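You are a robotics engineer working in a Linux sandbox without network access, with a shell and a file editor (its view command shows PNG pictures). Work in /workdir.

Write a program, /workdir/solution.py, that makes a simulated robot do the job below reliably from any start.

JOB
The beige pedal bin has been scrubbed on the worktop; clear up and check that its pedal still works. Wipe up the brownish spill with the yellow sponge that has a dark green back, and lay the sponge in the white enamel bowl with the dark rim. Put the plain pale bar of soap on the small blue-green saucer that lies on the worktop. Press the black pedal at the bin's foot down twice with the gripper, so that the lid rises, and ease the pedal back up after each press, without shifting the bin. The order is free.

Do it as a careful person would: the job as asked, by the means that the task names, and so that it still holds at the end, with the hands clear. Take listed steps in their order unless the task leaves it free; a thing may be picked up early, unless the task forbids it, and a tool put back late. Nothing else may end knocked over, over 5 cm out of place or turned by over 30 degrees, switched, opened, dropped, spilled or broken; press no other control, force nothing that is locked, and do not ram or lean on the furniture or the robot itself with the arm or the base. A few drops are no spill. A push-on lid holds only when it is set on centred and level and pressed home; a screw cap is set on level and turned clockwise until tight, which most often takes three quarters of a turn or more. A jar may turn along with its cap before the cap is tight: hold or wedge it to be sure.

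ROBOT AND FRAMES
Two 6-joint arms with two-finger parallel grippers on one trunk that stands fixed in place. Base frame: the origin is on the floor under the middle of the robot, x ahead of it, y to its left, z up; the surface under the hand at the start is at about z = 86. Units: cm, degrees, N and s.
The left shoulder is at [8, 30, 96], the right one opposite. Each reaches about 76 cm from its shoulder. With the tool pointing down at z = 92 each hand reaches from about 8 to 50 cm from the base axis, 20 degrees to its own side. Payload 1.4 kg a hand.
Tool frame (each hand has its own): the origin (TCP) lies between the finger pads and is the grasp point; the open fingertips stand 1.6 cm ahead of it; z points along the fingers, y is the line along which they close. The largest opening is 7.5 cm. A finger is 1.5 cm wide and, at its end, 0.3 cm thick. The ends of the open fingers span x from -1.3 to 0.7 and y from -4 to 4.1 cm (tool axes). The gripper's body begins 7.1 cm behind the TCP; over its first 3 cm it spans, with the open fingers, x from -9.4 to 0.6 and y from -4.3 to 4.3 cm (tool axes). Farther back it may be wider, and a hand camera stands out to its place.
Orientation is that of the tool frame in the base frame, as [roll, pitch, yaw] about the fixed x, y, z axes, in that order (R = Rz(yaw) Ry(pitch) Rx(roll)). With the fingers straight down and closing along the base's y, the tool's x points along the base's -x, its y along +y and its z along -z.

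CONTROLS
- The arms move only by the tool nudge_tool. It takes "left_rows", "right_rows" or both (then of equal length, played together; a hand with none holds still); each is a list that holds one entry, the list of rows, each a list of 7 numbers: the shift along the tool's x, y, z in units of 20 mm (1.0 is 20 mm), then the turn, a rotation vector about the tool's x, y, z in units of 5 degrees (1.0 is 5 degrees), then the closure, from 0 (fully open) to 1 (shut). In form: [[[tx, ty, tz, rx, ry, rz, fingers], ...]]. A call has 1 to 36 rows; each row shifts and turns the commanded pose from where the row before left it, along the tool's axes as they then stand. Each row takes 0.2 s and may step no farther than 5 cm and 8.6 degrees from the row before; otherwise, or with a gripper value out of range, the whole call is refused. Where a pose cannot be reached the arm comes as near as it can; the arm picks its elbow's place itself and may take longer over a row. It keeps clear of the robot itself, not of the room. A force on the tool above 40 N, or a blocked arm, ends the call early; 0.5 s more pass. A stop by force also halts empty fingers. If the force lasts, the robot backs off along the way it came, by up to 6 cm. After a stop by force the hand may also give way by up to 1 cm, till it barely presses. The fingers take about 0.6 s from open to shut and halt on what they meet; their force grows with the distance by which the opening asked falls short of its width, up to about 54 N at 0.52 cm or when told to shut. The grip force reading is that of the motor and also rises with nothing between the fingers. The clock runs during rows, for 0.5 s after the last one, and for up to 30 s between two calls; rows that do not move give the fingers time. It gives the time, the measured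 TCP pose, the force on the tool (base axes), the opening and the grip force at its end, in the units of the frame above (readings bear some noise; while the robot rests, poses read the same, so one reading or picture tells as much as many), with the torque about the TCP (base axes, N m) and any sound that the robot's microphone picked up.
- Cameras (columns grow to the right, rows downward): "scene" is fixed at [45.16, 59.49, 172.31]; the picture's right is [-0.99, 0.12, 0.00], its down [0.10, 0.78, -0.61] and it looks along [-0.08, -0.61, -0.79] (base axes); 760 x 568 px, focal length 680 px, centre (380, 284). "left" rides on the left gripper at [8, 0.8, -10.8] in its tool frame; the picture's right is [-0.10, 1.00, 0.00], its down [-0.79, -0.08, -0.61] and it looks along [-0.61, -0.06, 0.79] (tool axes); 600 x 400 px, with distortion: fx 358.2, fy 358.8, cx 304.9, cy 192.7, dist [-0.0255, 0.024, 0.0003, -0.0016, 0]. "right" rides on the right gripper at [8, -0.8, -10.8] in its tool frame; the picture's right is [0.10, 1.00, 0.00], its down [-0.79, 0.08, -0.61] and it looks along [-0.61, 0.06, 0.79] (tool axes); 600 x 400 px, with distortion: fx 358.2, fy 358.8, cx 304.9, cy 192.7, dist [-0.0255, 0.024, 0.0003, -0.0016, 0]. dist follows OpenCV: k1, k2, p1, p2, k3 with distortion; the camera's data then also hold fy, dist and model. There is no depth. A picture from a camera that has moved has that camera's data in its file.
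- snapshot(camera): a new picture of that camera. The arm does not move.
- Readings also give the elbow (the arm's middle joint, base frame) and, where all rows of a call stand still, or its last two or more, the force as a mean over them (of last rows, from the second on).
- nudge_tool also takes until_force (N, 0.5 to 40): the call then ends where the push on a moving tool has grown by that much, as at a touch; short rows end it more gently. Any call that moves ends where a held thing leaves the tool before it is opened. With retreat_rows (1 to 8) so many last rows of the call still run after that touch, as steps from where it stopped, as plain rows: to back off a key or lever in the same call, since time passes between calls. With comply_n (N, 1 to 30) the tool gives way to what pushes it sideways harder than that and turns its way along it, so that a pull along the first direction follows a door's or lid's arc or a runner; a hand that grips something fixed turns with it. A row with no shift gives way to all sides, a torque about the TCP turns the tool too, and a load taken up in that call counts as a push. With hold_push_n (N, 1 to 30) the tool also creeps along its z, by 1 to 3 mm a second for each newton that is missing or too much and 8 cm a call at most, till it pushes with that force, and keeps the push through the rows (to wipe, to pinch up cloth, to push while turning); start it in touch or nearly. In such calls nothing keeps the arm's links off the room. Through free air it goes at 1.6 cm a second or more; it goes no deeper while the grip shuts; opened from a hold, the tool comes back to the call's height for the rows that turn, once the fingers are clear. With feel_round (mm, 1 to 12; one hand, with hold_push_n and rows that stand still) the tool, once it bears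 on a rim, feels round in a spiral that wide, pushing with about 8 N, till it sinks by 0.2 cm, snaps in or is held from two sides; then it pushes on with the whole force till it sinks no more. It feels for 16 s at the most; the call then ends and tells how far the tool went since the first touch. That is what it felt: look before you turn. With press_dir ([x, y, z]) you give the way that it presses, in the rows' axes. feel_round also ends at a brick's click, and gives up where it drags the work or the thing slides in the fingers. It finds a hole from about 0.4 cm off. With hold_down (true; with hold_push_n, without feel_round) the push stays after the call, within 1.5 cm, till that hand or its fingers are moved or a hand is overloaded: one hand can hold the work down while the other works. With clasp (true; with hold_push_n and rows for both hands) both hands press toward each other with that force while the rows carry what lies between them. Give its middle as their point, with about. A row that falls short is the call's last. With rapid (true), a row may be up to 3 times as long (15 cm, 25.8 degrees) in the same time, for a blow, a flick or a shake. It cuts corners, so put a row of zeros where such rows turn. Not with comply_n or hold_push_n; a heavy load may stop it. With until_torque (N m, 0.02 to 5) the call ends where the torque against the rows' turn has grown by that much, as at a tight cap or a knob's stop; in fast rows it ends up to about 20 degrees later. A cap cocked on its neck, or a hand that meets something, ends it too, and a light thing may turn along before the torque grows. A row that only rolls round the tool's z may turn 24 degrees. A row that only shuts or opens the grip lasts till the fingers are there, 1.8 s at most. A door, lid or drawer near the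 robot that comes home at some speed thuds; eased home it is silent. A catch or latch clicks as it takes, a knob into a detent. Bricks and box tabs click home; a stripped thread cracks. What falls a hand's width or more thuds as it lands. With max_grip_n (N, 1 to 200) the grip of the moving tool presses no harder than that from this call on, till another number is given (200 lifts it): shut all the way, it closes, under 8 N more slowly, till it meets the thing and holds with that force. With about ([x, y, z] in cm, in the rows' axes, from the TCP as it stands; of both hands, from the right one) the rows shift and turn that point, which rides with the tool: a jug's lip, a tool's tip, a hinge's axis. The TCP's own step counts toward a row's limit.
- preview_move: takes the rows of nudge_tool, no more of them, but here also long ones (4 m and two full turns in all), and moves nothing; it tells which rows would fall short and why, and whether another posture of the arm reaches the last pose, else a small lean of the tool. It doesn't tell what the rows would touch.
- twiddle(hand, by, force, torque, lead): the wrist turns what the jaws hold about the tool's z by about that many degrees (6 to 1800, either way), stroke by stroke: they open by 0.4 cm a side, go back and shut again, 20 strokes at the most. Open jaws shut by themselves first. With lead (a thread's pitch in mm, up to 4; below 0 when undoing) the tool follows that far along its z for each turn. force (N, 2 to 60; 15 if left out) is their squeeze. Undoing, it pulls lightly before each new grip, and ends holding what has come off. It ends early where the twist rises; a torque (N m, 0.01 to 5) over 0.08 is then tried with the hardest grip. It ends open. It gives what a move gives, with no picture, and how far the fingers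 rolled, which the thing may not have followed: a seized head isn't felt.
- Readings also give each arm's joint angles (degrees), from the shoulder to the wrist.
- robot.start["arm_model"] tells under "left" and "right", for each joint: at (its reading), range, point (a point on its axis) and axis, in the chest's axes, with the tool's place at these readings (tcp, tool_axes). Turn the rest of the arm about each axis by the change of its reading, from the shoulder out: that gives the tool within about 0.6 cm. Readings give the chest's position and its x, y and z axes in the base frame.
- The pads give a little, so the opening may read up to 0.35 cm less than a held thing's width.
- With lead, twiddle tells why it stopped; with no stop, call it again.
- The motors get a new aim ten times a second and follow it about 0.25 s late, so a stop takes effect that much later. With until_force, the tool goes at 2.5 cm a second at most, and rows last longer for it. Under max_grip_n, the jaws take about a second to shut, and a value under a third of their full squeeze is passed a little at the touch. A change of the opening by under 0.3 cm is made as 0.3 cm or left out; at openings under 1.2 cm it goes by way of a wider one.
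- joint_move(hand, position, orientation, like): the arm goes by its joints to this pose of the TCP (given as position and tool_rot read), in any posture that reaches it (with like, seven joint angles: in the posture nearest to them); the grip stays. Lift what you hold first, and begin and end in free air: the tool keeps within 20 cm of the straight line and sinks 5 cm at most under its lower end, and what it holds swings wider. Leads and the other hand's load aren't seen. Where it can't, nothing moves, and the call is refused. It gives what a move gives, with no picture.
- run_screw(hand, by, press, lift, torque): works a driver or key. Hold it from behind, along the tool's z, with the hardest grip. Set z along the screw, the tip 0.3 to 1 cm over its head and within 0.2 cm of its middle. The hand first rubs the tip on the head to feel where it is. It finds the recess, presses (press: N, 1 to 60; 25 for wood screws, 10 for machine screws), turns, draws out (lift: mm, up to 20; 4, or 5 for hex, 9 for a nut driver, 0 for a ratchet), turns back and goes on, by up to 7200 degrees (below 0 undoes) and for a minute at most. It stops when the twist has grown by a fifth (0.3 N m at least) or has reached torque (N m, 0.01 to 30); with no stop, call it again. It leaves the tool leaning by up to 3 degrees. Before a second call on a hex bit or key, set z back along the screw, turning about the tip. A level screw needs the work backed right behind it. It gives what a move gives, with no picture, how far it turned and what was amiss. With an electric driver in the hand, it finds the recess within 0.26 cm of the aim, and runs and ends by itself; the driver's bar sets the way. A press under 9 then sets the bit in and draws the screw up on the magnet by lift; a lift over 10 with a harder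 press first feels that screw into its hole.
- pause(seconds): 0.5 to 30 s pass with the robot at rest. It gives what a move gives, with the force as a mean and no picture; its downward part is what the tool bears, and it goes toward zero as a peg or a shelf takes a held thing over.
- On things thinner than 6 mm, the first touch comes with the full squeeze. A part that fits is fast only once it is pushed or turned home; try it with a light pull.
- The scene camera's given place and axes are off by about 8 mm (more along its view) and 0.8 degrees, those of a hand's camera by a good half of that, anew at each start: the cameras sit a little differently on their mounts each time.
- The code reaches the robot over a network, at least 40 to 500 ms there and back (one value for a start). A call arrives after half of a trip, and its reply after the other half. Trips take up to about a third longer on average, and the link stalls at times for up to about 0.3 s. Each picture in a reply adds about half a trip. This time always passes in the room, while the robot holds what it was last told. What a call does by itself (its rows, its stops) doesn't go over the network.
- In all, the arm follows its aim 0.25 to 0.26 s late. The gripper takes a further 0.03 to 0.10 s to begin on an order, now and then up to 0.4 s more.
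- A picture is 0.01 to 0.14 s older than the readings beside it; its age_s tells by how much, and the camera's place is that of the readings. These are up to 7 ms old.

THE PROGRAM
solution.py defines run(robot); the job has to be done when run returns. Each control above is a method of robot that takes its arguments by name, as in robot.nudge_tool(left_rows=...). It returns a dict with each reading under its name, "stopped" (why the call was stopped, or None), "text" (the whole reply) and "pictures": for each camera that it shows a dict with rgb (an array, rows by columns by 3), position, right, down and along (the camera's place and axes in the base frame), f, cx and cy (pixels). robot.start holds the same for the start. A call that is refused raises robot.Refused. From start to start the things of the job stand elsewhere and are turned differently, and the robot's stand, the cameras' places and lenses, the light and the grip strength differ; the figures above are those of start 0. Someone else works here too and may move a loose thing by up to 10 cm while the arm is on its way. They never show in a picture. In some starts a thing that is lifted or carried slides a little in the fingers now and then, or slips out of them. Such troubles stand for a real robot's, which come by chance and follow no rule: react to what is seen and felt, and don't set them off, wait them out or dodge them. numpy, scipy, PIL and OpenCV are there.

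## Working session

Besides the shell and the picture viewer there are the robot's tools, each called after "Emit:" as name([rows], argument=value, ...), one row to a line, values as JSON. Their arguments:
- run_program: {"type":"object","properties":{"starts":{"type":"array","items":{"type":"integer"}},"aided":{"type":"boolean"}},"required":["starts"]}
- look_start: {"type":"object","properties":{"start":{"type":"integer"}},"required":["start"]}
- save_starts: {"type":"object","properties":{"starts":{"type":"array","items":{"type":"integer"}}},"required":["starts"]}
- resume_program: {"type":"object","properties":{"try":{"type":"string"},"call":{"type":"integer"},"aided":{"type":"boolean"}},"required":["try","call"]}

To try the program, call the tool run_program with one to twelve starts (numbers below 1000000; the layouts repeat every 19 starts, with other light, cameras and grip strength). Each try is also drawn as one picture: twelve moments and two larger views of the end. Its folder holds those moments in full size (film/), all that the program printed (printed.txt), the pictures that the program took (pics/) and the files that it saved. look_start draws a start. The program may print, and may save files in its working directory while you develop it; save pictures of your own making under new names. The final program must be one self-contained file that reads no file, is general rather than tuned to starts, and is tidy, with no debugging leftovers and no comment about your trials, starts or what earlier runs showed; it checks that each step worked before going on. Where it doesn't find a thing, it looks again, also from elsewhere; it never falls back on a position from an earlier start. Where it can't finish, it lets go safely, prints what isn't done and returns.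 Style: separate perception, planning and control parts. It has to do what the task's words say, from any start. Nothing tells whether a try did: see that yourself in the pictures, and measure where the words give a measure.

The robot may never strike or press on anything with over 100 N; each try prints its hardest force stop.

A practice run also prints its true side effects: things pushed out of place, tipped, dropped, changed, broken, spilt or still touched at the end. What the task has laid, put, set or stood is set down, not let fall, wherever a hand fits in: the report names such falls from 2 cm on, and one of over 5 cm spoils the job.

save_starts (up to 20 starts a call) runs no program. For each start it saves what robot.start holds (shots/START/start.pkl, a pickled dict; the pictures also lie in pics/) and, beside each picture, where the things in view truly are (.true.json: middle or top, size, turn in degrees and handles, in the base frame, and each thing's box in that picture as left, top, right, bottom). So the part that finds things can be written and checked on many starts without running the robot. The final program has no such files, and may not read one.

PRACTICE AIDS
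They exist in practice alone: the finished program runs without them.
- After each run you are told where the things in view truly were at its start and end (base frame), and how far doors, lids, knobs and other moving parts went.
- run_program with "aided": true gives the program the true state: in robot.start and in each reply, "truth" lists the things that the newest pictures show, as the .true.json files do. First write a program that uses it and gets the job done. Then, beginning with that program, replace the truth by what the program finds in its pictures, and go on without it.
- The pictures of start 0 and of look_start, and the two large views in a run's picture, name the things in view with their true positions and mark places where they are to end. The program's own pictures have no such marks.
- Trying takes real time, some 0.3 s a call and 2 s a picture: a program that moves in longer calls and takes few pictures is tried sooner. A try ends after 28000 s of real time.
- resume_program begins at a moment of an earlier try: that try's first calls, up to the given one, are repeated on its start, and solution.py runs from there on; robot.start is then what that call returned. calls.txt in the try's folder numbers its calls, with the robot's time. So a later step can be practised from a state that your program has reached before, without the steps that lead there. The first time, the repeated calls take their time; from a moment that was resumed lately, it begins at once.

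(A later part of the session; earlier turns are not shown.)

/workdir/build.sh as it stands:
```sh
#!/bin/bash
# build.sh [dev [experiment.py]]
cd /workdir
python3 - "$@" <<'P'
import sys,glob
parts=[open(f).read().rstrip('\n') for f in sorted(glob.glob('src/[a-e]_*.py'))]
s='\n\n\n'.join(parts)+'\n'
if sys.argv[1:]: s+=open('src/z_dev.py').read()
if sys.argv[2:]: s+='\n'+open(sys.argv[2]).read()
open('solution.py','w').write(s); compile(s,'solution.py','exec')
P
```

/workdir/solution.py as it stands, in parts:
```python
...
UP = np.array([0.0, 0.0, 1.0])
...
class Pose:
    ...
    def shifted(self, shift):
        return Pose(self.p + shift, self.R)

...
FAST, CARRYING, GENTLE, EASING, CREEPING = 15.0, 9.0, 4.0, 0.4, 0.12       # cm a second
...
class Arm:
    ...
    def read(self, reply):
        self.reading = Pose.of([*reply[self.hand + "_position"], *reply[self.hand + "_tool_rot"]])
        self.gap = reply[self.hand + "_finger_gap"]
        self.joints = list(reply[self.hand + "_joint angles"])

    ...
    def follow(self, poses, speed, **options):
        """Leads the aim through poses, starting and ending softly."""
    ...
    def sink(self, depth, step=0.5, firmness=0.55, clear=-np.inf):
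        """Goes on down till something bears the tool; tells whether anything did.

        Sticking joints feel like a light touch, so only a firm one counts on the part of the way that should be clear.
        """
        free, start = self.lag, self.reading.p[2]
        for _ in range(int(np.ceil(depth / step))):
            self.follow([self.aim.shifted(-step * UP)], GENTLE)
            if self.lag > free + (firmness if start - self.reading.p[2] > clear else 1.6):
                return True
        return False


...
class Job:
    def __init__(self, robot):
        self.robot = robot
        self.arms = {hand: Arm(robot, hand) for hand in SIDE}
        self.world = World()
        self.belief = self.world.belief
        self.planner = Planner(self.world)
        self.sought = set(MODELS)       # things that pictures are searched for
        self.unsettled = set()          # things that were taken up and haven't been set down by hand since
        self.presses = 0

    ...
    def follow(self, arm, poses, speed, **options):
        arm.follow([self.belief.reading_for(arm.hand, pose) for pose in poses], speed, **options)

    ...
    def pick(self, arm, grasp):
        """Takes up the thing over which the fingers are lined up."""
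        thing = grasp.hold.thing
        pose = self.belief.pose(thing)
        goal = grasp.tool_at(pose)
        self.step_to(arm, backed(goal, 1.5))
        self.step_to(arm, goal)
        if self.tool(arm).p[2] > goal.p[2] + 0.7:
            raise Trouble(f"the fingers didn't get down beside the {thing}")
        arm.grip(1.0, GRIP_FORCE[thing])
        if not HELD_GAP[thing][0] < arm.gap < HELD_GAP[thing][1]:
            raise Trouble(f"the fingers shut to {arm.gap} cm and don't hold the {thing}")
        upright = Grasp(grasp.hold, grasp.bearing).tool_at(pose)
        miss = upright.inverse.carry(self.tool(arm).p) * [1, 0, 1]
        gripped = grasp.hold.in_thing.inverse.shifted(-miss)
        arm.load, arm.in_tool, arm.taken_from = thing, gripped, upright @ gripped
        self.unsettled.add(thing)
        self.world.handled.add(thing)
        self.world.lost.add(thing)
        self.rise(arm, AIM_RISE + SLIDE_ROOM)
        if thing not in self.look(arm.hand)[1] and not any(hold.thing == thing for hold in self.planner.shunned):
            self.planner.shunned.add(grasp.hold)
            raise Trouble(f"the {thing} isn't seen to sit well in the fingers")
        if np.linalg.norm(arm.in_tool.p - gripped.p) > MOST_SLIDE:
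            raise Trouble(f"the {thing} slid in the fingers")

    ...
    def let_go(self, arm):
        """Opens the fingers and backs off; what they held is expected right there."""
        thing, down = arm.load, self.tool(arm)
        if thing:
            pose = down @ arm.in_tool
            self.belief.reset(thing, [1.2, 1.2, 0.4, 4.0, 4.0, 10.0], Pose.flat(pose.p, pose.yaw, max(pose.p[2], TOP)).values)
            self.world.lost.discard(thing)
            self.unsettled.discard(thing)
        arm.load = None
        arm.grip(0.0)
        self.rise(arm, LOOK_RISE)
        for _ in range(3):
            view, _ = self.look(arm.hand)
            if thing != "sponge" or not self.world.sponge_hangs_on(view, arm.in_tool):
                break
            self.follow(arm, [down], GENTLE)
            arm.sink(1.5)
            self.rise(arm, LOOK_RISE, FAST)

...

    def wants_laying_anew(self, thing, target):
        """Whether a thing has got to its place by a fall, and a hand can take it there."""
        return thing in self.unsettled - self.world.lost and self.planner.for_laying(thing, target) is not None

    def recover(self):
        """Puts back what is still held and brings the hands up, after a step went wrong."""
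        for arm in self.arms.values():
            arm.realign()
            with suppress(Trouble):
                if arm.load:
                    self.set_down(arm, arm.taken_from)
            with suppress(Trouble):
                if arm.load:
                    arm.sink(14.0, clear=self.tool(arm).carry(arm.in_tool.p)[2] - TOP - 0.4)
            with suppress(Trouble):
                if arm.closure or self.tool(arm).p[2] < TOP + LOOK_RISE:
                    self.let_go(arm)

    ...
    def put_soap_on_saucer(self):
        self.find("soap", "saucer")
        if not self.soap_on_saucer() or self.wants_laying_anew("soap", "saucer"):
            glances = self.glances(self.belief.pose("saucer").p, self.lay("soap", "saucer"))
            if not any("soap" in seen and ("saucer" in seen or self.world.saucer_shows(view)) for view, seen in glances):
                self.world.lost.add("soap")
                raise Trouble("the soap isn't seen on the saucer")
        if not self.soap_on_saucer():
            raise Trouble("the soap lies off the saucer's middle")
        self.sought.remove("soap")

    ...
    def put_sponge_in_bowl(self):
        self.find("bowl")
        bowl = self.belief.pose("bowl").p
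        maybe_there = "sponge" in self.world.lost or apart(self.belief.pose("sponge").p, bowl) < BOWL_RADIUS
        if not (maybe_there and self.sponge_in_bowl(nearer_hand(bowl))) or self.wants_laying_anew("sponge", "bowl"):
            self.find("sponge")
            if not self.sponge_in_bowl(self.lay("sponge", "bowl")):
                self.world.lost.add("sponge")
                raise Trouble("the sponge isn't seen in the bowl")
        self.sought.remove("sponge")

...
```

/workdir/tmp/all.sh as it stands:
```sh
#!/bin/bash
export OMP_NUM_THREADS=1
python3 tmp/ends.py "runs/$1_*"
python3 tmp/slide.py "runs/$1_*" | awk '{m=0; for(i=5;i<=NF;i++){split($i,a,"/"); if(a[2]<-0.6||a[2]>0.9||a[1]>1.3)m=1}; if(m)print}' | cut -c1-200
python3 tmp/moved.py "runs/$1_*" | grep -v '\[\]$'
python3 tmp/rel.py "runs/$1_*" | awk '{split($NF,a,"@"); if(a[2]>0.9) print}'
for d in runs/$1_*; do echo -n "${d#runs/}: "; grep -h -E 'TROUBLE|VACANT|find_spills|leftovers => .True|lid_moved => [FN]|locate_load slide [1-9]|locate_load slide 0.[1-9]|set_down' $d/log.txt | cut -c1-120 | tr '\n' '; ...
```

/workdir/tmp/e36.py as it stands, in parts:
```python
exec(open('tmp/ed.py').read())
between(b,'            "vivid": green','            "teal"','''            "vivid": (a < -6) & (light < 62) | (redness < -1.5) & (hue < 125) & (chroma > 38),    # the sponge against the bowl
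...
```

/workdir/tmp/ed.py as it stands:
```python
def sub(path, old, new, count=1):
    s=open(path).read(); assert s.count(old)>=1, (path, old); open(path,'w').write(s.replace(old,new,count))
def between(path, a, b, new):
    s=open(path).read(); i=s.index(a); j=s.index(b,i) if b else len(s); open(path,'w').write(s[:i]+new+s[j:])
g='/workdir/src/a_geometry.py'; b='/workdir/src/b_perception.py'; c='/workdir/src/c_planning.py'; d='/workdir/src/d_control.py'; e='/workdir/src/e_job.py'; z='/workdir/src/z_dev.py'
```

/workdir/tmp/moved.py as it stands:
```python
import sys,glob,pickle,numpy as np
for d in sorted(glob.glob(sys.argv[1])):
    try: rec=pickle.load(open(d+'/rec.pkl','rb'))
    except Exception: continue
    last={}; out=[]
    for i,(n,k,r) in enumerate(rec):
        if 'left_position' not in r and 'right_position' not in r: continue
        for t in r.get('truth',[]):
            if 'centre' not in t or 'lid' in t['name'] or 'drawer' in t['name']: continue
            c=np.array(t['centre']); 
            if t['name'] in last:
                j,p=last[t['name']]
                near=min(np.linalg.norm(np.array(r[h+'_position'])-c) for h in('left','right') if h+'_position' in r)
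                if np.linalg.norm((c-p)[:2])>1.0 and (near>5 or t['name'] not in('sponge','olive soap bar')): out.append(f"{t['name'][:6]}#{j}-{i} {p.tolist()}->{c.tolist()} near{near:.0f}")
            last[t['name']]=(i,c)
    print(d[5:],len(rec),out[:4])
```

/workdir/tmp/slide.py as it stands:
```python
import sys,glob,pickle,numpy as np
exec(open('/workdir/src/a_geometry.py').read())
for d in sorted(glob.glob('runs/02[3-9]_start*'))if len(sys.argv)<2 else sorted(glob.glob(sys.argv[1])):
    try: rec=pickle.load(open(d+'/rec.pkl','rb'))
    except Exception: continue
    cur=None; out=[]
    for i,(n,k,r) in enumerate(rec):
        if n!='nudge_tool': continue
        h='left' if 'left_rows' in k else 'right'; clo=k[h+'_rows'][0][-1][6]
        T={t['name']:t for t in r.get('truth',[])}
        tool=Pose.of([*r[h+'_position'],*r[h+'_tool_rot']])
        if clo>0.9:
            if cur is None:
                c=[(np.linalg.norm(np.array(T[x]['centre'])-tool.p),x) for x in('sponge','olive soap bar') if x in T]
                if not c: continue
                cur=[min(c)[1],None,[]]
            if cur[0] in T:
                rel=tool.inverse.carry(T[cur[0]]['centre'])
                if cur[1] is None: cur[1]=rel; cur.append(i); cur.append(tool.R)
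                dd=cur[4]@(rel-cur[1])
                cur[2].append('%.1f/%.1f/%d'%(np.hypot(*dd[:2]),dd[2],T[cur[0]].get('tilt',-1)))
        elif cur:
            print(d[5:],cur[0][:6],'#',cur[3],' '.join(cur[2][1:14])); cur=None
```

View /workdir/tmp/v.png

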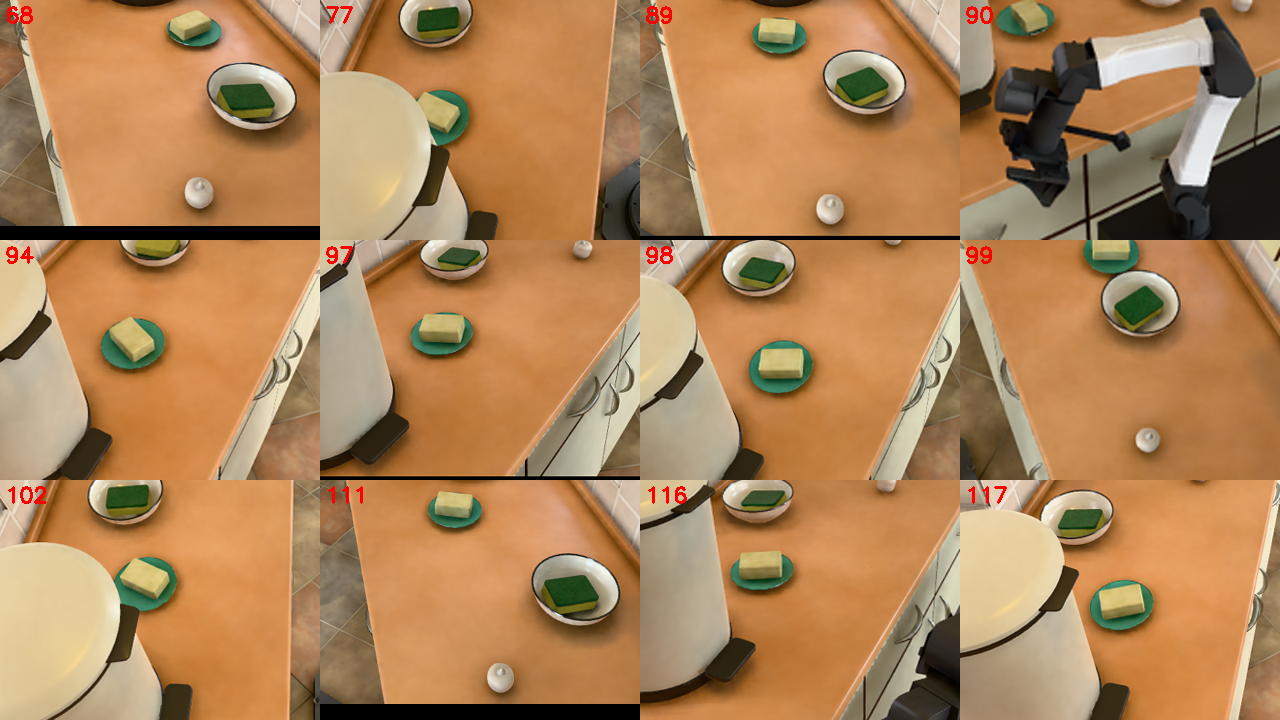

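```bash
cd /workdir; cat > tmp/e37.py <<'E'
exec(open('tmp/ed.py').read())
sub(e,"        self.unsettled = set()          # things that were taken up and haven't been set down by hand since\n","")
sub(e,"        self.unsettled.add(thing)\n","")
sub(e,"            self.unsettled.discard(thing)\n","")
between(e,"    def wants_laying_anew(","    def recover(","")
sub(e,' or self.wants_laying_anew("soap", "saucer")','')
sub(e,' or self.wants_laying_anew("sponge", "bowl")','')
sub(d,'''            self.follow([self.aim.shifted(-step * UP)], GENTLE)
            if self.lag > free''','''            height = self.reading.p[2]
            self.follow([self.aim.shifted(-step * UP)], GENTLE)
            if height - self.reading.p[2] > 0.8 * step:
                free = max(free, self.lag)
            if self.lag > free''')
E
python3 tmp/e37.py; ./build.sh dev; sed -n '/def sink/,/return False/p' solution.py; cat tmp/rel.py; python3 tmp/rel.py 'runs/03[15]_*'
```

```text
    def sink(self, depth, step=0.5, firmness=0.55, clear=-np.inf):
        """Goes on down till something bears the tool; tells whether anything did.

        Sticking joints feel like a light touch, so only a firm one counts on the part of the way that should be clear.
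        """
        free, start = self.lag, self.reading.p[2]
        for _ in range(int(np.ceil(depth / step))):
            height = self.reading.p[2]
            self.follow([self.aim.shifted(-step * UP)], GENTLE)
            if height - self.reading.p[2] > 0.8 * step:
                free = max(free, self.lag)
            if self.lag > free + (firmness if start - self.reading.p[2] > clear else 1.6):
                return True
        return False
import sys,glob,pickle,numpy as np
exec(open('/workdir/src/a_geometry.py').read())
for d in sorted(glob.glob(sys.argv[1])):
    rec=pickle.load(open(d+'/rec.pkl','rb')); rd=lambda r,h:Pose.of([*r[h+'_position'],*r[h+'_tool_rot']])
    aim={h:rd(rec[0][2],h) for h in SIDE}; hist=[]; was=0
    for i,(n,k,r) in enumerate(rec):
        if n!='nudge_tool': continue
        h='left' if 'left_rows' in k else 'right'; clo=k[h+'_rows'][0][-1][6]
        for row in k[h+'_rows'][0]: aim[h]=aim[h]@Pose(np.array(row[:3])*2,turn(np.array(row[3:6])*5))
        if r['stopped']: aim[h]=rd(r,h)
        T={t['name']:t for t in r.get('truth',[])}
        c=min([(np.linalg.norm(np.array(T[x]['centre'])-rd(r,h).p),x) for x in('sponge','olive soap bar') if x in T],default=None)
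        if c: hist.append((len(k[h+'_rows'][0]),round(rd(r,h).p[2]-aim[h].p[2],1),T[c[1]]['centre'][2],c[1]))
        if was and clo<0.1:
            j=len(hist)-2
            while hist[j][0]==1: j-=1
            if j<len(hist)-2: print(d[9:],c[1][:4],' '.join('%.1f@%.1f'%(x[1],x[2]-hist[-1][2]) for x in hist[j:-1]))
        was=clo>0.9
start39 oliv -0.7@1.3 -0.3@1.2 -0.4@0.6 -0.4@0.1 0.1@0.1
start39 spon 1.4@0.0 1.0@0.0
start39 spon 0.3@1.7 0.8@1.8 1.0@1.5 1.0@0.9 1.0@0.5
start40 oliv -1.2@1.6 -0.7@1.6 -0.6@1.2 -1.0@0.4 -0.5@0.3
start40 spon 1.6@0.0 1.3@0.0
start40 spon 0.3@3.5 0.8@3.4 0.9@3.0 0.8@2.5 0.8@1.9 1.2@1.8
start41 oliv -0.9@0.7 -0.4@0.6 -0.2@0.3 0.3@0.4 0.8@0.4
start41 spon 1.6@0.0 1.4@0.0
start41 spon 0.4@2.4 0.5@2.1 0.7@1.7 0.8@1.3 1.2@1.2
start42 oliv -0.8@1.5 -0.6@1.3 -0.7@0.7 -0.4@0.5 -0.1@0.3
start42 spon 1.6@0.0 1.3@0.0
start42 spon 0.2@1.3 1.0@1.5 0.9@0.9 1.1@0.6 1.0@0.0
start43 oliv -0.9@1.3 -0.5@1.1 -0.4@0.8 -0.3@0.3 -0.0@0.2
start43 spon 1.6@0.0 1.3@0.0
start43 spon 0.2@1.5 0.5@1.2 0.7@1.0 0.8@0.6
start44 oliv -1.2@1.2 -0.6@1.2 -0.5@0.9 -0.5@0.4 -0.0@0.4
start44 spon 0.9@0.0 0.6@0.0
start44 spon 0.4@0.9 1.0@1.0 1.0@0.6 1.1@0.2 1.3@0.0
start45 oliv -1.2@1.3 -0.7@1.3 -0.6@1.0 -0.6@0.4
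start45 spon 1.3@0.0 1.0@0.0
start45 spon 0.4@2.3 0.7@2.1 0.5@1.4 0.7@1.1 0.8@0.8 1.1@0.5
start46 oliv -0.9@1.5 -0.2@1.6 -0.3@1.0 -0.4@0.4 0.1@0.4
start46 spon 1.1@0.0 0.8@0.0
start46 spon 0.3@1.9 0.8@1.9 0.8@1.3 0.6@0.7 0.8@0.5 1.1@0.2
start47 oliv -0.7@1.0 -0.1@1.0 -0.2@0.5 -0.0@0.1
start47 spon 1.6@0.0 1.4@0.0
start47 spon 0.9@2.0 0.9@1.5 0.7@0.8 0.7@0.3 1.0@0.2 1.2@-0.1 1.3@-0.3 1.7@-0.3
start48 oliv -1.2@1.1 -0.5@1.4 -0.6@0.7 -0.2@0.6 0.3@0.6 0.8@0.7
start48 spon 1.7@0.0 1.4@0.0
start48 spon 0.2@1.4 0.8@1.5 0.8@1.0 0.8@0.5 0.9@0.1
start49 oliv -1.7@1.4 -1.2@1.4 -1.0@1.1 -0.7@0.9
start49 spon 1.3@0.0 1.0@0.0
start49 spon 0.6@2.2 0.8@1.9 0.5@1.2 0.9@1.0 1.0@0.7 1.2@0.5
start50 oliv -1.0@1.3 -0.8@1.0 -0.4@1.0 -0.5@0.4
start50 spon 1.6@0.0 1.3@0.0
start50 spon 0.1@1.0 0.6@1.0 0.5@0.4 0.4@-0.1 0.5@-0.3 0.9@-0.3
start102 oliv -0.8@1.7 -0.5@1.4 -0.7@0.8 -0.5@0.5 -0.2@0.4
start102 spon 0.4@1.8 0.3@1.3 0.4@0.9 0.7@0.6 0.7@0.3 1.0@0.1
start111 oliv -0.8@0.6 -0.2@0.8 -0.1@0.4 0.1@0.1
start111 spon 0.2@2.1 0.5@1.8 0.6@1.4 0.6@1.0 1.0@0.9
start116 oliv -1.2@1.4 -0.5@1.6 -0.8@0.9 -0.5@0.7 -0.3@0.4
start116 spon 0.4@3.9 0.4@3.4 0.9@3.3 0.9@2.9 1.1@2.6
start117 oliv -0.5@0.3 -0.4@0.0 0.2@0.0
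start117 spon 0.4@2.2 0.9@2.2 1.1@2.0 1.3@1.6 1.5@1.5 1.8@1.2
start68 oliv -1.1@1.6 -0.6@1.5 -0.4@1.3 0.1@1.3 0.5@1.3 1.1@1.3
start68 spon 0.5@1.5 1.1@1.7 1.1@1.2 1.4@1.0 1.3@0.6
start77 oliv -0.6@1.1 -0.1@1.0 0.3@1.0 0.8@1.0 1.3@1.0
start77 spon 0.2@1.5 0.9@1.7 0.9@1.2 0.8@0.6
start89 oliv -1.1@1.1 -1.2@0.3 -0.9@0.1 -0.5@0.1
start89 spon 0.1@1.5 1.0@2.0 1.0@1.5 0.9@0.8 1.1@0.6
start90 oliv -1.3@1.4 -0.8@1.5 -0.9@0.9 -0.6@0.7
start94 oliv -0.9@1.1 -0.3@1.2 -0.2@0.7 -0.2@0.3 0.1@0.1
start94 spon 0.5@2.1 1.0@2.0 1.1@1.7 1.0@1.0 1.2@0.8
start97 oliv -1.5@1.2 -0.7@1.4 -1.0@0.7 -0.8@0.4
start97 spon 0.5@3.9 1.1@4.1 1.0@3.4 1.0@2.9 1.1@2.5
start98 oliv -0.8@1.0 -0.5@0.8 -0.6@0.1 -0.1@0.1
start98 spon 0.6@2.5 1.1@2.5 1.0@1.9 1.2@1.7 1.5@1.5 1.8@1.3
start99 oliv -1.0@1.4 -0.4@1.6 -0.4@1.0 -0.3@0.7 -0.0@0.5
start99 spon 0.9@1.9 1.1@1.6 0.9@1.0 0.8@0.3 1.1@0.1 1.3@-0.1 1.6@-0.2
```

Emit:
run_program(starts=[135,154,136,128,125,130,120,119,123,124,129,114], aided=true)

```text
start 135: the program ran to its end; ended at 275 s after 158 calls; force stops 0; side effects: none; picture: runs/036_start135/film.png
truly, at the start (base frame, cm): sponge middle [46.6, -23.4, 87.6]; corn basin middle [79.0, -17.4, 88.8], turned 89.0 degrees; olive soap bar middle [50.4, 8.1, 87.7], turned -119.0 degrees; saucer middle [65.4, 3.5, 86.6], turned 79.0 degrees; pedal middle [55.0, 30.0, 89.9], turned to -0.0 degrees (shut 0.0, open 6.0); garlic middle [55.0, -40.0, 88.1], turned -90.0 degrees; towel drawer middle [55.5, -9.4, 70.9], slid to 0.0 (shut 0.0, open 35.1); odds drawer middle [55.5, -55.0, 70.8], slid to 0.0 (shut 0.0, open 35.1); utensil drawer middle [55.4, 38.7, 70.8], slid to 0.0 (shut 0.0, open 35.1)
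truly, at the end (base frame, cm): sponge middle [77.4, -17.6, 88.9]; corn basin middle [78.6, -17.4, 88.8], turned 89.0 degrees; olive soap bar middle [65.6, 3.9, 88.8], turned -151.0 degrees; saucer middle [65.4, 3.5, 86.6], turned 79.0 degrees; pedal middle [55.0, 30.0, 89.9], turned to -0.0 degrees (shut 0.0, open 6.0)
truly, parts that move: pedal turns from 0 (shut) to 6 (open) degrees: -0 at the start, -0 to 6.5 on the way, -0 at the end; towel drawer slides from 0 (shut) to 351 (open) mm: 0 at the start, 0 to 0 on the way, 0 at the end; odds drawer slides from 0 (shut) to 351 (open) mm: 0 at the start, 0 to 0 on the way, 0 at the end; utensil drawer slides from 0 (shut) to 351 (open) mm: 0 at the start, 0 to 0 on the way, 0 at the end; pedal bin lid turns from 0 (shut) to 94 (open) degrees: -0 at the start, -0 to 29.7 on the way, 28.2 at the end
cpu 13 heard ['click', 'thud', 'click', 'thud'] []

start 154: the program ran to its end; ended at 258 s after 157 calls; force stops 0; side effects: none; picture: runs/036_start154/film.png
truly, at the start (base frame, cm): sponge middle [45.7, -22.0, 87.6]; corn basin middle [79.0, -17.4, 88.8], turned 89.0 degrees; olive soap bar middle [50.4, 8.1, 87.7], turned -119.0 degrees; saucer middle [65.4, 3.5, 86.6], turned 79.0 degrees; pedal middle [55.0, 30.0, 89.9], turned to -0.0 degrees (shut 0.0, open 6.0); garlic middle [55.0, -40.0, 88.1], turned -90.0 degrees; towel drawer middle [55.5, -9.4, 70.9], slid to 0.0 (shut 0.0, open 35.1); odds drawer middle [55.5, -55.0, 70.8], slid to 0.0 (shut 0.0, open 35.1); utensil drawer middle [55.4, 38.7, 70.8], slid to 0.0 (shut 0.0, open 35.1)
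truly, at the end (base frame, cm): sponge middle [77.8, -17.3, 88.8]; corn basin middle [78.9, -17.3, 88.8], turned 90.0 degrees; olive soap bar middle [66.0, 4.2, 88.8], turned -151.0 degrees; saucer middle [65.4, 3.5, 86.6], turned 79.0 degrees; pedal middle [55.0, 30.0, 89.9], turned to -0.0 degrees (shut 0.0, open 6.0)
truly, parts that move: pedal turns from 0 (shut) to 6 (open) degrees: -0 at the start, -0 to 6.5 on the way, -0 at the end; towel drawer slides from 0 (shut) to 351 (open) mm: 0 at the start, 0 to 0 on the way, 0 at the end; odds drawer slides from 0 (shut) to 351 (open) mm: 0 at the start, 0 to 0 on the way, 0 at the end; utensil drawer slides from 0 (shut) to 351 (open) mm: 0 at the start, 0 to 0 on the way, 0 at the end; pedal bin lid turns from 0 (shut) to 94 (open) degrees: -0 at the start, -0 to 29.1 on the way, -0 at the end
cpu 13 heard ['click', 'thud', 'click'] []

start 136: the program ran to its end; ended at 266 s after 161 calls; force stops 0; side effects: none; picture: runs/036_start136/film.png
truly, at the start (base frame, cm): sponge middle [38.7, -20.5, 87.6]; corn basin middle [79.0, -24.7, 88.8], turned 128.0 degrees; olive soap bar middle [47.9, -5.1, 87.7], turned -118.0 degrees; saucer middle [61.3, -4.3, 86.6], turned 86.0 degrees; pedal middle [55.0, 20.0, 89.9], turned to -0.0 degrees (shut 0.0, open 6.0); garlic middle [55.0, -50.0, 88.1], turned -90.0 degrees; towel drawer middle [55.5, -19.4, 70.9], slid to 0.0 (shut 0.0, open 35.1); utensil drawer middle [55.4, 28.7, 70.8], slid to 0.0 (shut 0.0, open 35.1); odds drawer middle [55.5, -65.0, 70.8], slid to 0.0 (shut 0.0, open 35.1)
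truly, at the end (base frame, cm): sponge middle [77.9, -24.3, 88.6]; corn basin middle [78.3, -24.5, 88.8], turned 125.0 degrees; olive soap bar middle [61.0, -3.7, 88.8], turned -154.0 degrees; saucer middle [61.3, -4.3, 86.6], turned 86.0 degrees; pedal middle [55.0, 20.0, 89.9], turned to -0.0 degrees (shut 0.0, open 6.0); garlic middle [55.0, -50.0, 88.1], turned -90.0 degrees
truly, parts that move: pedal turns from 0 (shut) to 6 (open) degrees: -0 at the start, -0 to 6.5 on the way, -0 at the end; towel drawer slides from 0 (shut) to 351 (open) mm: 0 at the start, 0 to 0 on the way, 0 at the end; utensil drawer slides from 0 (shut) to 351 (open) mm: 0 at the start, 0 to 0 on the way, 0 at the end; odds drawer slides from 0 (shut) to 351 (open) mm: 0 at the start, 0 to 0 on the way, 0 at the end; pedal bin lid turns from 0 (shut) to 94 (open) degrees: -0 at the start, -0 to 32.4 on the way, -0 at the end
cpu 13 heard ['click', 'thud', 'click'] []

start 128: the program ran to its end; ended at 343 s after 186 calls; force stops 0; side effects: none; picture: runs/036_start128/film.png
truly, at the start (base frame, cm): sponge middle [42.3, -2.9, 87.6]; corn basin middle [70.2, -7.4, 88.8], turned 6.0 degrees; olive soap bar middle [46.9, 23.5, 87.7], turned 161.0 degrees; saucer middle [78.1, 24.5, 86.6], turned -49.0 degrees; pedal middle [55.0, 50.0, 89.9], turned to -0.0 degrees (shut 0.0, open 6.0); garlic middle [55.0, -20.0, 88.1], turned -90.0 degrees; odds drawer middle [55.5, -35.0, 70.8], slid to 0.0 (shut 0.0, open 35.1); towel drawer middle [55.5, 10.6, 70.9], slid to 0.0 (shut 0.0, open 35.1); pedal bin middle [70.0, 50.0, 103.2], turned -90.0 degrees; utensil drawer middle [55.4, 58.7, 70.8], slid to 0.0 (shut 0.0, open 35.1); amber glass coaster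 middle [83.0, -40.5, 87.2], turned -90.0 degrees
truly, at the end (base frame, cm): sponge middle [69.5, -8.1, 88.7]; corn basin middle [69.9, -7.6, 88.8], turned 7.0 degrees; olive soap bar middle [77.1, 24.7, 88.8], turned 175.0 degrees; saucer middle [78.1, 24.5, 86.6], turned -49.0 degrees; pedal middle [55.0, 50.0, 89.9], turned to -0.0 degrees (shut 0.0, open 6.0)
truly, parts that move: pedal turns from 0 (shut) to 6 (open) degrees: -0 at the start, -0 to 6.5 on the way, -0 at the end; odds drawer slides from 0 (shut) to 351 (open) mm: 0 at the start, 0 to 0 on the way, 0 at the end; towel drawer slides from 0 (shut) to 351 (open) mm: 0 at the start, 0 to 0 on the way, 0 at the end; utensil drawer slides from 0 (shut) to 351 (open) mm: 0 at the start, 0 to 0 on the way, 0 at the end; pedal bin lid turns from 0 (shut) to 94 (open) degrees: -0 at the start, -0 to 20 on the way, 20 at the end
cpu 16 heard ['click', 'thud', 'click', 'thud'] ["152.5 TROUBLE the fingers didn't get down beside the sponge", '158.6 TROUBLE no hand can take the sponge for this']

start 125: the program ran to its end; ended at 318 s after 158 calls; force stops 0; side effects: none; picture: runs/036_start125/film.png
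truly, at the start (base frame, cm): sponge middle [42.1, -40.2, 87.6]; corn basin middle [73.2, -34.1, 88.8], turned 42.0 degrees; olive soap bar middle [38.7, -9.0, 87.7], turned -101.0 degrees; saucer middle [74.0, -6.7, 86.6], turned -113.0 degrees; pedal middle [55.0, 20.0, 89.9], turned to -0.0 degrees (shut 0.0, open 6.0); utensil drawer middle [55.4, 28.7, 70.8], slid to 0.0 (shut 0.0, open 35.1); garlic middle [55.0, -50.0, 88.1], turned -90.0 degrees; pedal bin middle [70.0, 20.0, 103.2], turned -90.0 degrees; odds drawer middle [55.5, -65.0, 70.8], slid to 0.0 (shut 0.0, open 35.1)
truly, at the end (base frame, cm): sponge middle [72.5, -33.9, 88.7]; corn basin middle [73.2, -34.1, 88.8], turned 42.0 degrees; olive soap bar middle [72.8, -7.1, 88.8], turned -162.0 degrees; saucer middle [74.0, -6.7, 86.6], turned -113.0 degrees; pedal middle [55.0, 20.0, 89.9], turned to -0.0 degrees (shut 0.0, open 6.0); garlic middle [55.0, -50.0, 88.1], turned -90.0 degrees
truly, parts that move: pedal turns from 0 (shut) to 6 (open) degrees: -0 at the start, -0 to 6.5 on the way, -0 at the end; utensil drawer slides from 0 (shut) to 351 (open) mm: 0 at the start, 0 to 0 on the way, 0 at the end; odds drawer slides from 0 (shut) to 351 (open) mm: 0 at the start, 0 to 0 on the way, 0 at the end; pedal bin lid turns from 0 (shut) to 94 (open) degrees: -0 at the start, -0 to 33.4 on the way, -0 at the end; towel drawer slides from 0 (shut) to 351 (open) mm: 0 at the start, 0 to 0 on the way, 0 at the end
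cpu 13 heard ['click', 'click', 'thud'] []

start 130: the program ran to its end; ended at 289 s after 161 calls; force stops 0; side effects: none; picture: runs/036_start130/film.png
truly, at the start (base frame, cm): sponge middle [46.6, -31.3, 87.6]; corn basin middle [74.9, -26.8, 88.8], turned 173.0 degrees; olive soap bar middle [44.8, 6.2, 87.7], turned -90.0 degrees; saucer middle [59.5, 6.1, 86.6], turned -86.0 degrees; pedal middle [55.0, 30.0, 89.9], turned to -0.0 degrees (shut 0.0, open 6.0); utensil drawer middle [55.4, 38.7, 70.8], slid to 0.0 (shut 0.0, open 35.1); garlic middle [55.0, -40.0, 88.1], turned -90.0 degrees; odds drawer middle [55.5, -55.0, 70.8], slid to 0.0 (shut 0.0, open 35.1); pedal bin middle [70.0, 30.0, 103.2], turned -90.0 degrees
truly, at the end (base frame, cm): sponge middle [74.6, -26.3, 88.6]; corn basin middle [74.4, -26.6, 88.8], turned 174.0 degrees; olive soap bar middle [60.0, 5.8, 88.8], turned -25.0 degrees; saucer middle [59.5, 6.1, 86.6], turned -87.0 degrees; pedal middle [55.0, 30.0, 89.9], turned to -0.0 degrees (shut 0.0, open 6.0); garlic middle [55.0, -40.0, 88.1], turned -90.0 degrees
truly, parts that move: pedal turns from 0 (shut) to 6 (open) degrees: -0 at the start, -0 to 6.5 on the way, -0 at the end; utensil drawer slides from 0 (shut) to 351 (open) mm: 0 at the start, 0 to 0 on the way, 0 at the end; odds drawer slides from 0 (shut) to 351 (open) mm: 0 at the start, 0 to 0 on the way, 0 at the end; pedal bin lid turns from 0 (shut) to 94 (open) degrees: -0 at the start, -0 to 27.8 on the way, -0 at the end; towel drawer slides from 0 (shut) to 351 (open) mm: 0 at the start, 0 to 0 on the way, 0 at the end
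cpu 13 heard ['click', 'click', 'thud'] []

start 120: the program ran to its end; ended at 295 s after 162 calls; force stops 0; side effects: none; picture: runs/036_start120/film.png
truly, at the start (base frame, cm): sponge middle [39.3, -3.2, 87.6]; corn basin middle [64.9, -11.2, 88.8], turned -9.0 degrees; olive soap bar middle [46.0, 19.2, 87.7], turned 97.0 degrees; saucer middle [73.7, 18.5, 86.6], turned -150.0 degrees; pedal middle [50.0, 45.0, 89.9], turned to -0.0 degrees (shut 0.0, open 6.0); garlic middle [50.0, -25.0, 88.1], turned -90.0 degrees; pedal bin middle [65.0, 45.0, 103.2], turned -90.0 degrees; pedal bin lid middle [64.9, 45.0, 122.3], turned to -0.0 degrees (shut 0.0, open 94.0); filter jug middle [73.0, -58.9, 98.3], turned -90.0 degrees
truly, at the end (base frame, cm): sponge middle [64.9, -11.8, 88.5]; corn basin middle [64.8, -11.4, 88.8], turned -11.0 degrees; olive soap bar middle [73.6, 18.4, 88.8], turned 170.0 degrees; saucer middle [73.7, 18.5, 86.6], turned -150.0 degrees; pedal middle [50.0, 45.0, 89.9], turned to -0.0 degrees (shut 0.0, open 6.0)
truly, parts that move: pedal turns from 0 (shut) to 6 (open) degrees: -0 at the start, -0 to 6.5 on the way, -0 at the end; pedal bin lid turns from 0 (shut) to 94 (open) degrees: -0 at the start, -0 to 32.7 on the way, -0 at the end; towel drawer slides from 0 (shut) to 351 (open) mm: 0 at the start, 0 to 0 on the way, 0 at the end; utensil drawer slides from 0 (shut) to 351 (open) mm: 0 at the start, 0 to 0 on the way, 0 at the end; odds drawer slides from 0 (shut) to 351 (open) mm: 0 at the start, 0 to 0 on the way, 0 at the end
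cpu 12 heard ['click', 'click', 'thud'] []

start 119: the program ran to its end; ended at 298 s after 159 calls; force stops 0; side effects: none; picture: runs/036_start119/film.png
truly, at the start (base frame, cm): sponge middle [46.2, -31.6, 87.6]; corn basin middle [69.4, -19.2, 88.8], turned 72.0 degrees; olive soap bar middle [48.7, 3.6, 87.7], turned -1.0 degrees; saucer middle [61.6, 1.3, 86.6], turned -175.0 degrees; pedal middle [55.0, 25.0, 89.9], turned to -0.0 degrees (shut 0.0, open 6.0); garlic middle [55.0, -45.0, 88.1], turned -90.0 degrees; towel drawer middle [55.5, -14.4, 70.9], slid to 0.0 (shut 0.0, open 35.1); utensil drawer middle [55.4, 33.7, 70.8], slid to 0.0 (shut 0.0, open 35.1); odds drawer middle [55.5, -60.0, 70.8], slid to 0.0 (shut 0.0, open 35.1)
truly, at the end (base frame, cm): sponge middle [69.2, -18.9, 88.5]; corn basin middle [69.2, -19.2, 88.8], turned 73.0 degrees; olive soap bar middle [61.9, 1.3, 88.8], turned -27.0 degrees; saucer middle [61.6, 1.3, 86.6], turned -175.0 degrees; pedal middle [55.0, 25.0, 89.9], turned to -0.0 degrees (shut 0.0, open 6.0); garlic middle [55.0, -45.0, 88.1], turned -90.0 degrees
truly, parts that move: pedal turns from 0 (shut) to 6 (open) degrees: -0 at the start, -0 to 6.5 on the way, -0 at the end; towel drawer slides from 0 (shut) to 351 (open) mm: 0 at the start, 0 to 0 on the way, 0 at the end; utensil drawer slides from 0 (shut) to 351 (open) mm: 0 at the start, 0 to 0 on the way, 0 at the end; odds drawer slides from 0 (shut) to 351 (open) mm: 0 at the start, 0 to 0 on the way, 0 at the end; pedal bin lid turns from 0 (shut) to 94 (open) degrees: -0 at the start, -0 to 25.7 on the way, 25.7 at the end
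cpu 13 heard ['click', 'thud', 'click'] []

start 123: the program ran to its end; ended at 317 s after 163 calls; force stops 0; side effects: none; picture: runs/036_start123/film.png
truly, at the start (base frame, cm): sponge middle [39.9, -21.7, 87.6]; corn basin middle [68.6, -17.7, 88.8], turned -156.0 degrees; olive soap bar middle [41.5, 7.2, 87.7], turned -138.0 degrees; saucer middle [60.3, 9.2, 86.6], turned 3.0 degrees; pedal middle [55.0, 30.0, 89.9], turned to -0.0 degrees (shut 0.0, open 6.0); utensil drawer middle [55.4, 38.7, 70.8], slid to 0.0 (shut 0.0, open 35.1); garlic middle [55.0, -40.0, 88.1], turned -90.0 degrees; pedal bin middle [70.0, 30.0, 103.2], turned -90.0 degrees; towel drawer middle [55.5, -9.4, 70.9], slid to 0.0 (shut 0.0, open 35.1); odds drawer middle [55.5, -55.0, 70.8], slid to 0.0 (shut 0.0, open 35.1)
truly, at the end (base frame, cm): sponge middle [68.5, -17.5, 88.6]; corn basin middle [68.7, -17.7, 88.8], turned -156.0 degrees; olive soap bar middle [60.3, 9.3, 88.8], turned 160.0 degrees; saucer middle [60.3, 9.2, 86.6], turned 2.0 degrees; pedal middle [55.0, 30.0, 89.9], turned to -0.0 degrees (shut 0.0, open 6.0); garlic middle [55.0, -40.0, 88.1], turned -90.0 degrees
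truly, parts that move: pedal turns from 0 (shut) to 6 (open) degrees: -0 at the start, -0 to 6.5 on the way, -0 at the end; utensil drawer slides from 0 (shut) to 351 (open) mm: 0 at the start, 0 to 0 on the way, 0 at the end; towel drawer slides from 0 (shut) to 351 (open) mm: 0 at the start, 0 to 0 on the way, 0 at the end; odds drawer slides from 0 (shut) to 351 (open) mm: 0 at the start, 0 to 0 on the way, 0 at the end; pedal bin lid turns from 0 (shut) to 94 (open) degrees: -0 at the start, -0 to 32.4 on the way, 32.4 at the end
cpu 13 heard ['click', 'thud', 'click'] []

start 124: the program ran to its end; ended at 265 s after 164 calls; force stops 0; side effects: none; picture: runs/036_start124/film.png
truly, at the start (base frame, cm): sponge middle [43.9, -23.3, 87.6]; corn basin middle [68.5, -18.3, 88.8], turned 127.0 degrees; olive soap bar middle [41.2, 4.1, 87.7], turned -165.0 degrees; saucer middle [70.4, 5.6, 86.6], turned -101.0 degrees; pedal middle [55.0, 30.0, 89.9], turned to -0.0 degrees (shut 0.0, open 6.0); utensil drawer middle [55.4, 38.7, 70.8], slid to 0.0 (shut 0.0, open 35.1); garlic middle [55.0, -40.0, 88.1], turned -90.0 degrees; pedal bin middle [70.0, 30.0, 103.2], turned -90.0 degrees; towel drawer middle [55.5, -9.4, 70.9], slid to 0.0 (shut 0.0, open 35.1); odds drawer middle [55.5, -55.0, 70.8], slid to 0.0 (shut 0.0, open 35.1)
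truly, at the end (base frame, cm): sponge middle [68.5, -18.2, 88.5]; corn basin middle [68.6, -18.3, 88.8], turned 126.0 degrees; olive soap bar middle [69.4, 6.3, 88.8], turned 159.0 degrees; saucer middle [70.4, 5.6, 86.6], turned -101.0 degrees; pedal middle [55.0, 30.0, 89.9], turned to -0.0 degrees (shut 0.0, open 6.0); garlic middle [55.0, -40.0, 88.1], turned -90.0 degrees
truly, parts that move: pedal turns from 0 (shut) to 6 (open) degrees: -0 at the start, -0 to 6.5 on the way, -0 at the end; utensil drawer slides from 0 (shut) to 351 (open) mm: 0 at the start, 0 to 0 on the way, 0 at the end; towel drawer slides from 0 (shut) to 351 (open) mm: 0 at the start, 0 to 0 on the way, 0 at the end; odds drawer slides from 0 (shut) to 351 (open) mm: 0 at the start, 0 to 0 on the way, 0 at the end; pedal bin lid turns from 0 (shut) to 94 (open) degrees: -0 at the start, -0 to 27.1 on the way, -0 at the end
cpu 13 heard ['click', 'thud', 'click', 'thud'] []

start 129: the program ran to its end; ended at 298 s after 165 calls; force stops 0; side effects: none; picture: runs/036_start129/film.png
truly, at the start (base frame, cm): sponge middle [45.4, -25.3, 87.6]; corn basin middle [67.5, -19.6, 88.8], turned 165.0 degrees; olive soap bar middle [35.8, 14.7, 87.7], turned -37.0 degrees; saucer middle [70.2, 6.1, 86.6], turned 150.0 degrees; pedal middle [50.0, 35.0, 89.9], turned to -0.0 degrees (shut 0.0, open 6.0); garlic middle [50.0, -35.0, 88.1], turned -90.0 degrees; utensil drawer middle [50.4, 43.7, 70.8], slid to 0.0 (shut 0.0, open 35.1); odds drawer middle [50.5, -50.0, 70.8], slid to 0.0 (shut 0.0, open 35.1); pedal bin middle [65.0, 35.0, 103.2], turned -90.0 degrees; towel drawer middle [50.5, -4.4, 70.9], slid to 0.0 (shut 0.0, open 35.1)
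truly, at the end (base frame, cm): sponge middle [67.7, -19.5, 88.5]; corn basin middle [67.6, -19.6, 88.8], turned 165.0 degrees; olive soap bar middle [70.5, 5.9, 88.8], turned -20.0 degrees; saucer middle [70.2, 6.1, 86.6], turned 150.0 degrees; pedal middle [50.0, 35.0, 89.9], turned to -0.0 degrees (shut 0.0, open 6.0); garlic middle [50.0, -35.0, 88.1], turned -90.0 degrees
truly, parts that move: pedal turns from 0 (shut) to 6 (open) degrees: -0 at the start, -0 to 6.5 on the way, -0 at the end; utensil drawer slides from 0 (shut) to 351 (open) mm: 0 at the start, 0 to 0 on the way, 0 at the end; odds drawer slides from 0 (shut) to 351 (open) mm: 0 at the start, 0 to 0 on the way, 0 at the end; towel drawer slides from 0 (shut) to 351 (open) mm: 0 at the start, 0 to 0 on the way, 0 at the end; pedal bin lid turns from 0 (shut) to 94 (open) degrees: -0 at the start, -0 to 28.9 on the way, -0 at the end
cpu 14 heard ['click', 'thud', 'click', 'thud'] []

start 114: the program ran to its end; ended at 278 s after 158 calls; force stops 0; side effects: none; picture: runs/036_start114/film.png
truly, at the start (base frame, cm): sponge middle [39.4, -17.9, 87.6]; corn basin middle [68.3, -24.9, 88.8], turned -4.0 degrees; olive soap bar middle [34.8, 9.3, 87.7], turned 176.0 degrees; saucer middle [57.6, 2.6, 86.6], turned 4.0 degrees; pedal middle [50.0, 30.0, 89.9], turned to -0.0 degrees (shut 0.0, open 6.0); garlic middle [50.0, -40.0, 88.1], turned -90.0 degrees; utensil drawer middle [50.4, 38.7, 70.8], slid to 0.0 (shut 0.0, open 35.1); towel drawer middle [50.5, -9.4, 70.9], slid to 0.0 (shut 0.0, open 35.1); odds drawer middle [50.5, -55.0, 70.8], slid to 0.0 (shut 0.0, open 35.1); pedal bin middle [65.0, 30.0, 103.2], turned -90.0 degrees
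truly, at the end (base frame, cm): sponge middle [68.1, -24.4, 88.6]; corn basin middle [68.2, -24.7, 88.8], turned -2.0 degrees; olive soap bar middle [57.7, 2.8, 88.8], turned 153.0 degrees; saucer middle [57.6, 2.6, 86.6], turned 4.0 degrees; pedal middle [50.0, 30.0, 89.9], turned to -0.0 degrees (shut 0.0, open 6.0); garlic middle [50.0, -40.0, 88.1], turned -90.0 degrees
truly, parts that move: pedal turns from 0 (shut) to 6 (open) degrees: -0 at the start, -0 to 6.5 on the way, -0 at the end; utensil drawer slides from 0 (shut) to 351 (open) mm: 0 at the start, 0 to 0 on the way, 0 at the end; towel drawer slides from 0 (shut) to 351 (open) mm: 0 at the start, 0 to 0 on the way, 0 at the end; odds drawer slides from 0 (shut) to 351 (open) mm: 0 at the start, 0 to 0 on the way, 0 at the end; pedal bin lid turns from 0 (shut) to 94 (open) degrees: -0 at the start, -0 to 33.4 on the way, 33.4 at the end
cpu 13 heard ['click', 'thud', 'click', 'thud'] []
```

```bash
cd /workdir && export OMP_NUM_THREADS=1 && tmp/all.sh 036 2>&1 | tail -80
```

```text
036_start120 olive  # 29 0.2/-0.2/2 0.1/-0.7/1 0.1/-0.7/1 0.1/-0.7/3 0.1/-0.8/4 0.2/-0.8/4 0.1/-0.8/3 0.2/-0.8/5 0.1/-0.8/5
036_start123 sponge # 56 0.1/-0.1/-1 0.6/-0.2/-1 0.7/-0.1/-1 0.6/-0.1/-1 0.6/-0.2/-1 0.6/-0.1/-1 0.6/-0.1/-1 0.5/0.1/-1 0.6/0.3/-1 1.7/0.2/-1 1.6/0.3/-1 0.2/0.2/-1 0.2/0.1/-1
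036_start128 sponge # 110 0.2/-0.2/-1 0.6/1.1/-1 0.5/1.0/-1 0.5/1.2/-1 0.5/1.1/-1 0.5/1.1/-1 0.6/1.1/-1 0.6/1.2/-1 0.6/1.2/-1 0.5/1.3/-1 0.6/1.3/-1
036_start129 olive  # 32 0.0/-0.7/5 0.1/-0.8/1 0.1/-0.8/1 0.1/-0.8/2 0.1/-0.9/2 0.2/-1.2/1 0.2/-1.1/0 0.2/-1.2/1 0.2/-1.1/1 0.1/-1.1/3
036_start154 olive  # 28 0.2/-0.2/2 0.5/0.0/2 0.5/-0.7/2 0.5/-0.6/2 0.6/-0.7/2 0.5/-0.7/2 0.5/-0.7/2 0.5/-0.7/3 0.5/-0.6/4 0.5/-0.6/6
036_start125 159 ['olive #19-21 [38.7, -9.0, 87.7]->[40.6, -0.1, 87.7] near14']
036_start129 166 ['olive #21-22 [35.8, 14.7, 87.7]->[35.5, 9.0, 87.7] near12']
start135 spon 0.4@3.7 0.9@3.7 0.7@3.0 0.7@2.5 0.7@2.0 1.2@2.1 1.4@1.8
start136 spon 0.5@2.8 0.7@2.5 0.8@2.1 1.0@1.8 0.9@1.3 1.2@1.1 1.6@1.0
start154 spon 0.6@4.1 0.9@3.8 0.7@3.2 0.6@2.5 0.6@2.1 1.0@2.0 1.5@2.0
036_start114:  36.5 find_spills [([44.7, -6.7], 54.25)];
036_start119:  40.5 find_spills [([50.7, -11.0], 47.8125)];
036_start120:  38.4 find_spills [([44.3, 7.8], 58.6875)];
036_start123:  41.0 find_spills [([49.1, -7.3], 50.0)];
036_start124:  34.5 find_spills [([49.0, -6.8], 51.5625)];
036_start125:  41.3 find_spills [([49.8, -17.3], 56.8125)];
036_start128:  38.5 find_spills [([49.2, 12.9], 59.1875)];152.5 TROUBLE the fingers didn't get down beside the sponge;158.6 TROUBLE no hand can take the sponge for this;164.7 VACANT bowl;
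036_start129:  38.5 find_spills [([45.2, -2.0], 48.5625)]; 48.5 VACANT soap;
036_start130:  36.4 find_spills [([49.7, -7.5], 50.5625)];
036_start135:  37.8 find_spills [([50.4, -6.7], 47.8125)];
036_start136:  35.9 find_spills [([49.0, -18.0], 45.1875)];
036_start154:  35.8 find_spills [([50.4, -6.5], 45.25)];
```

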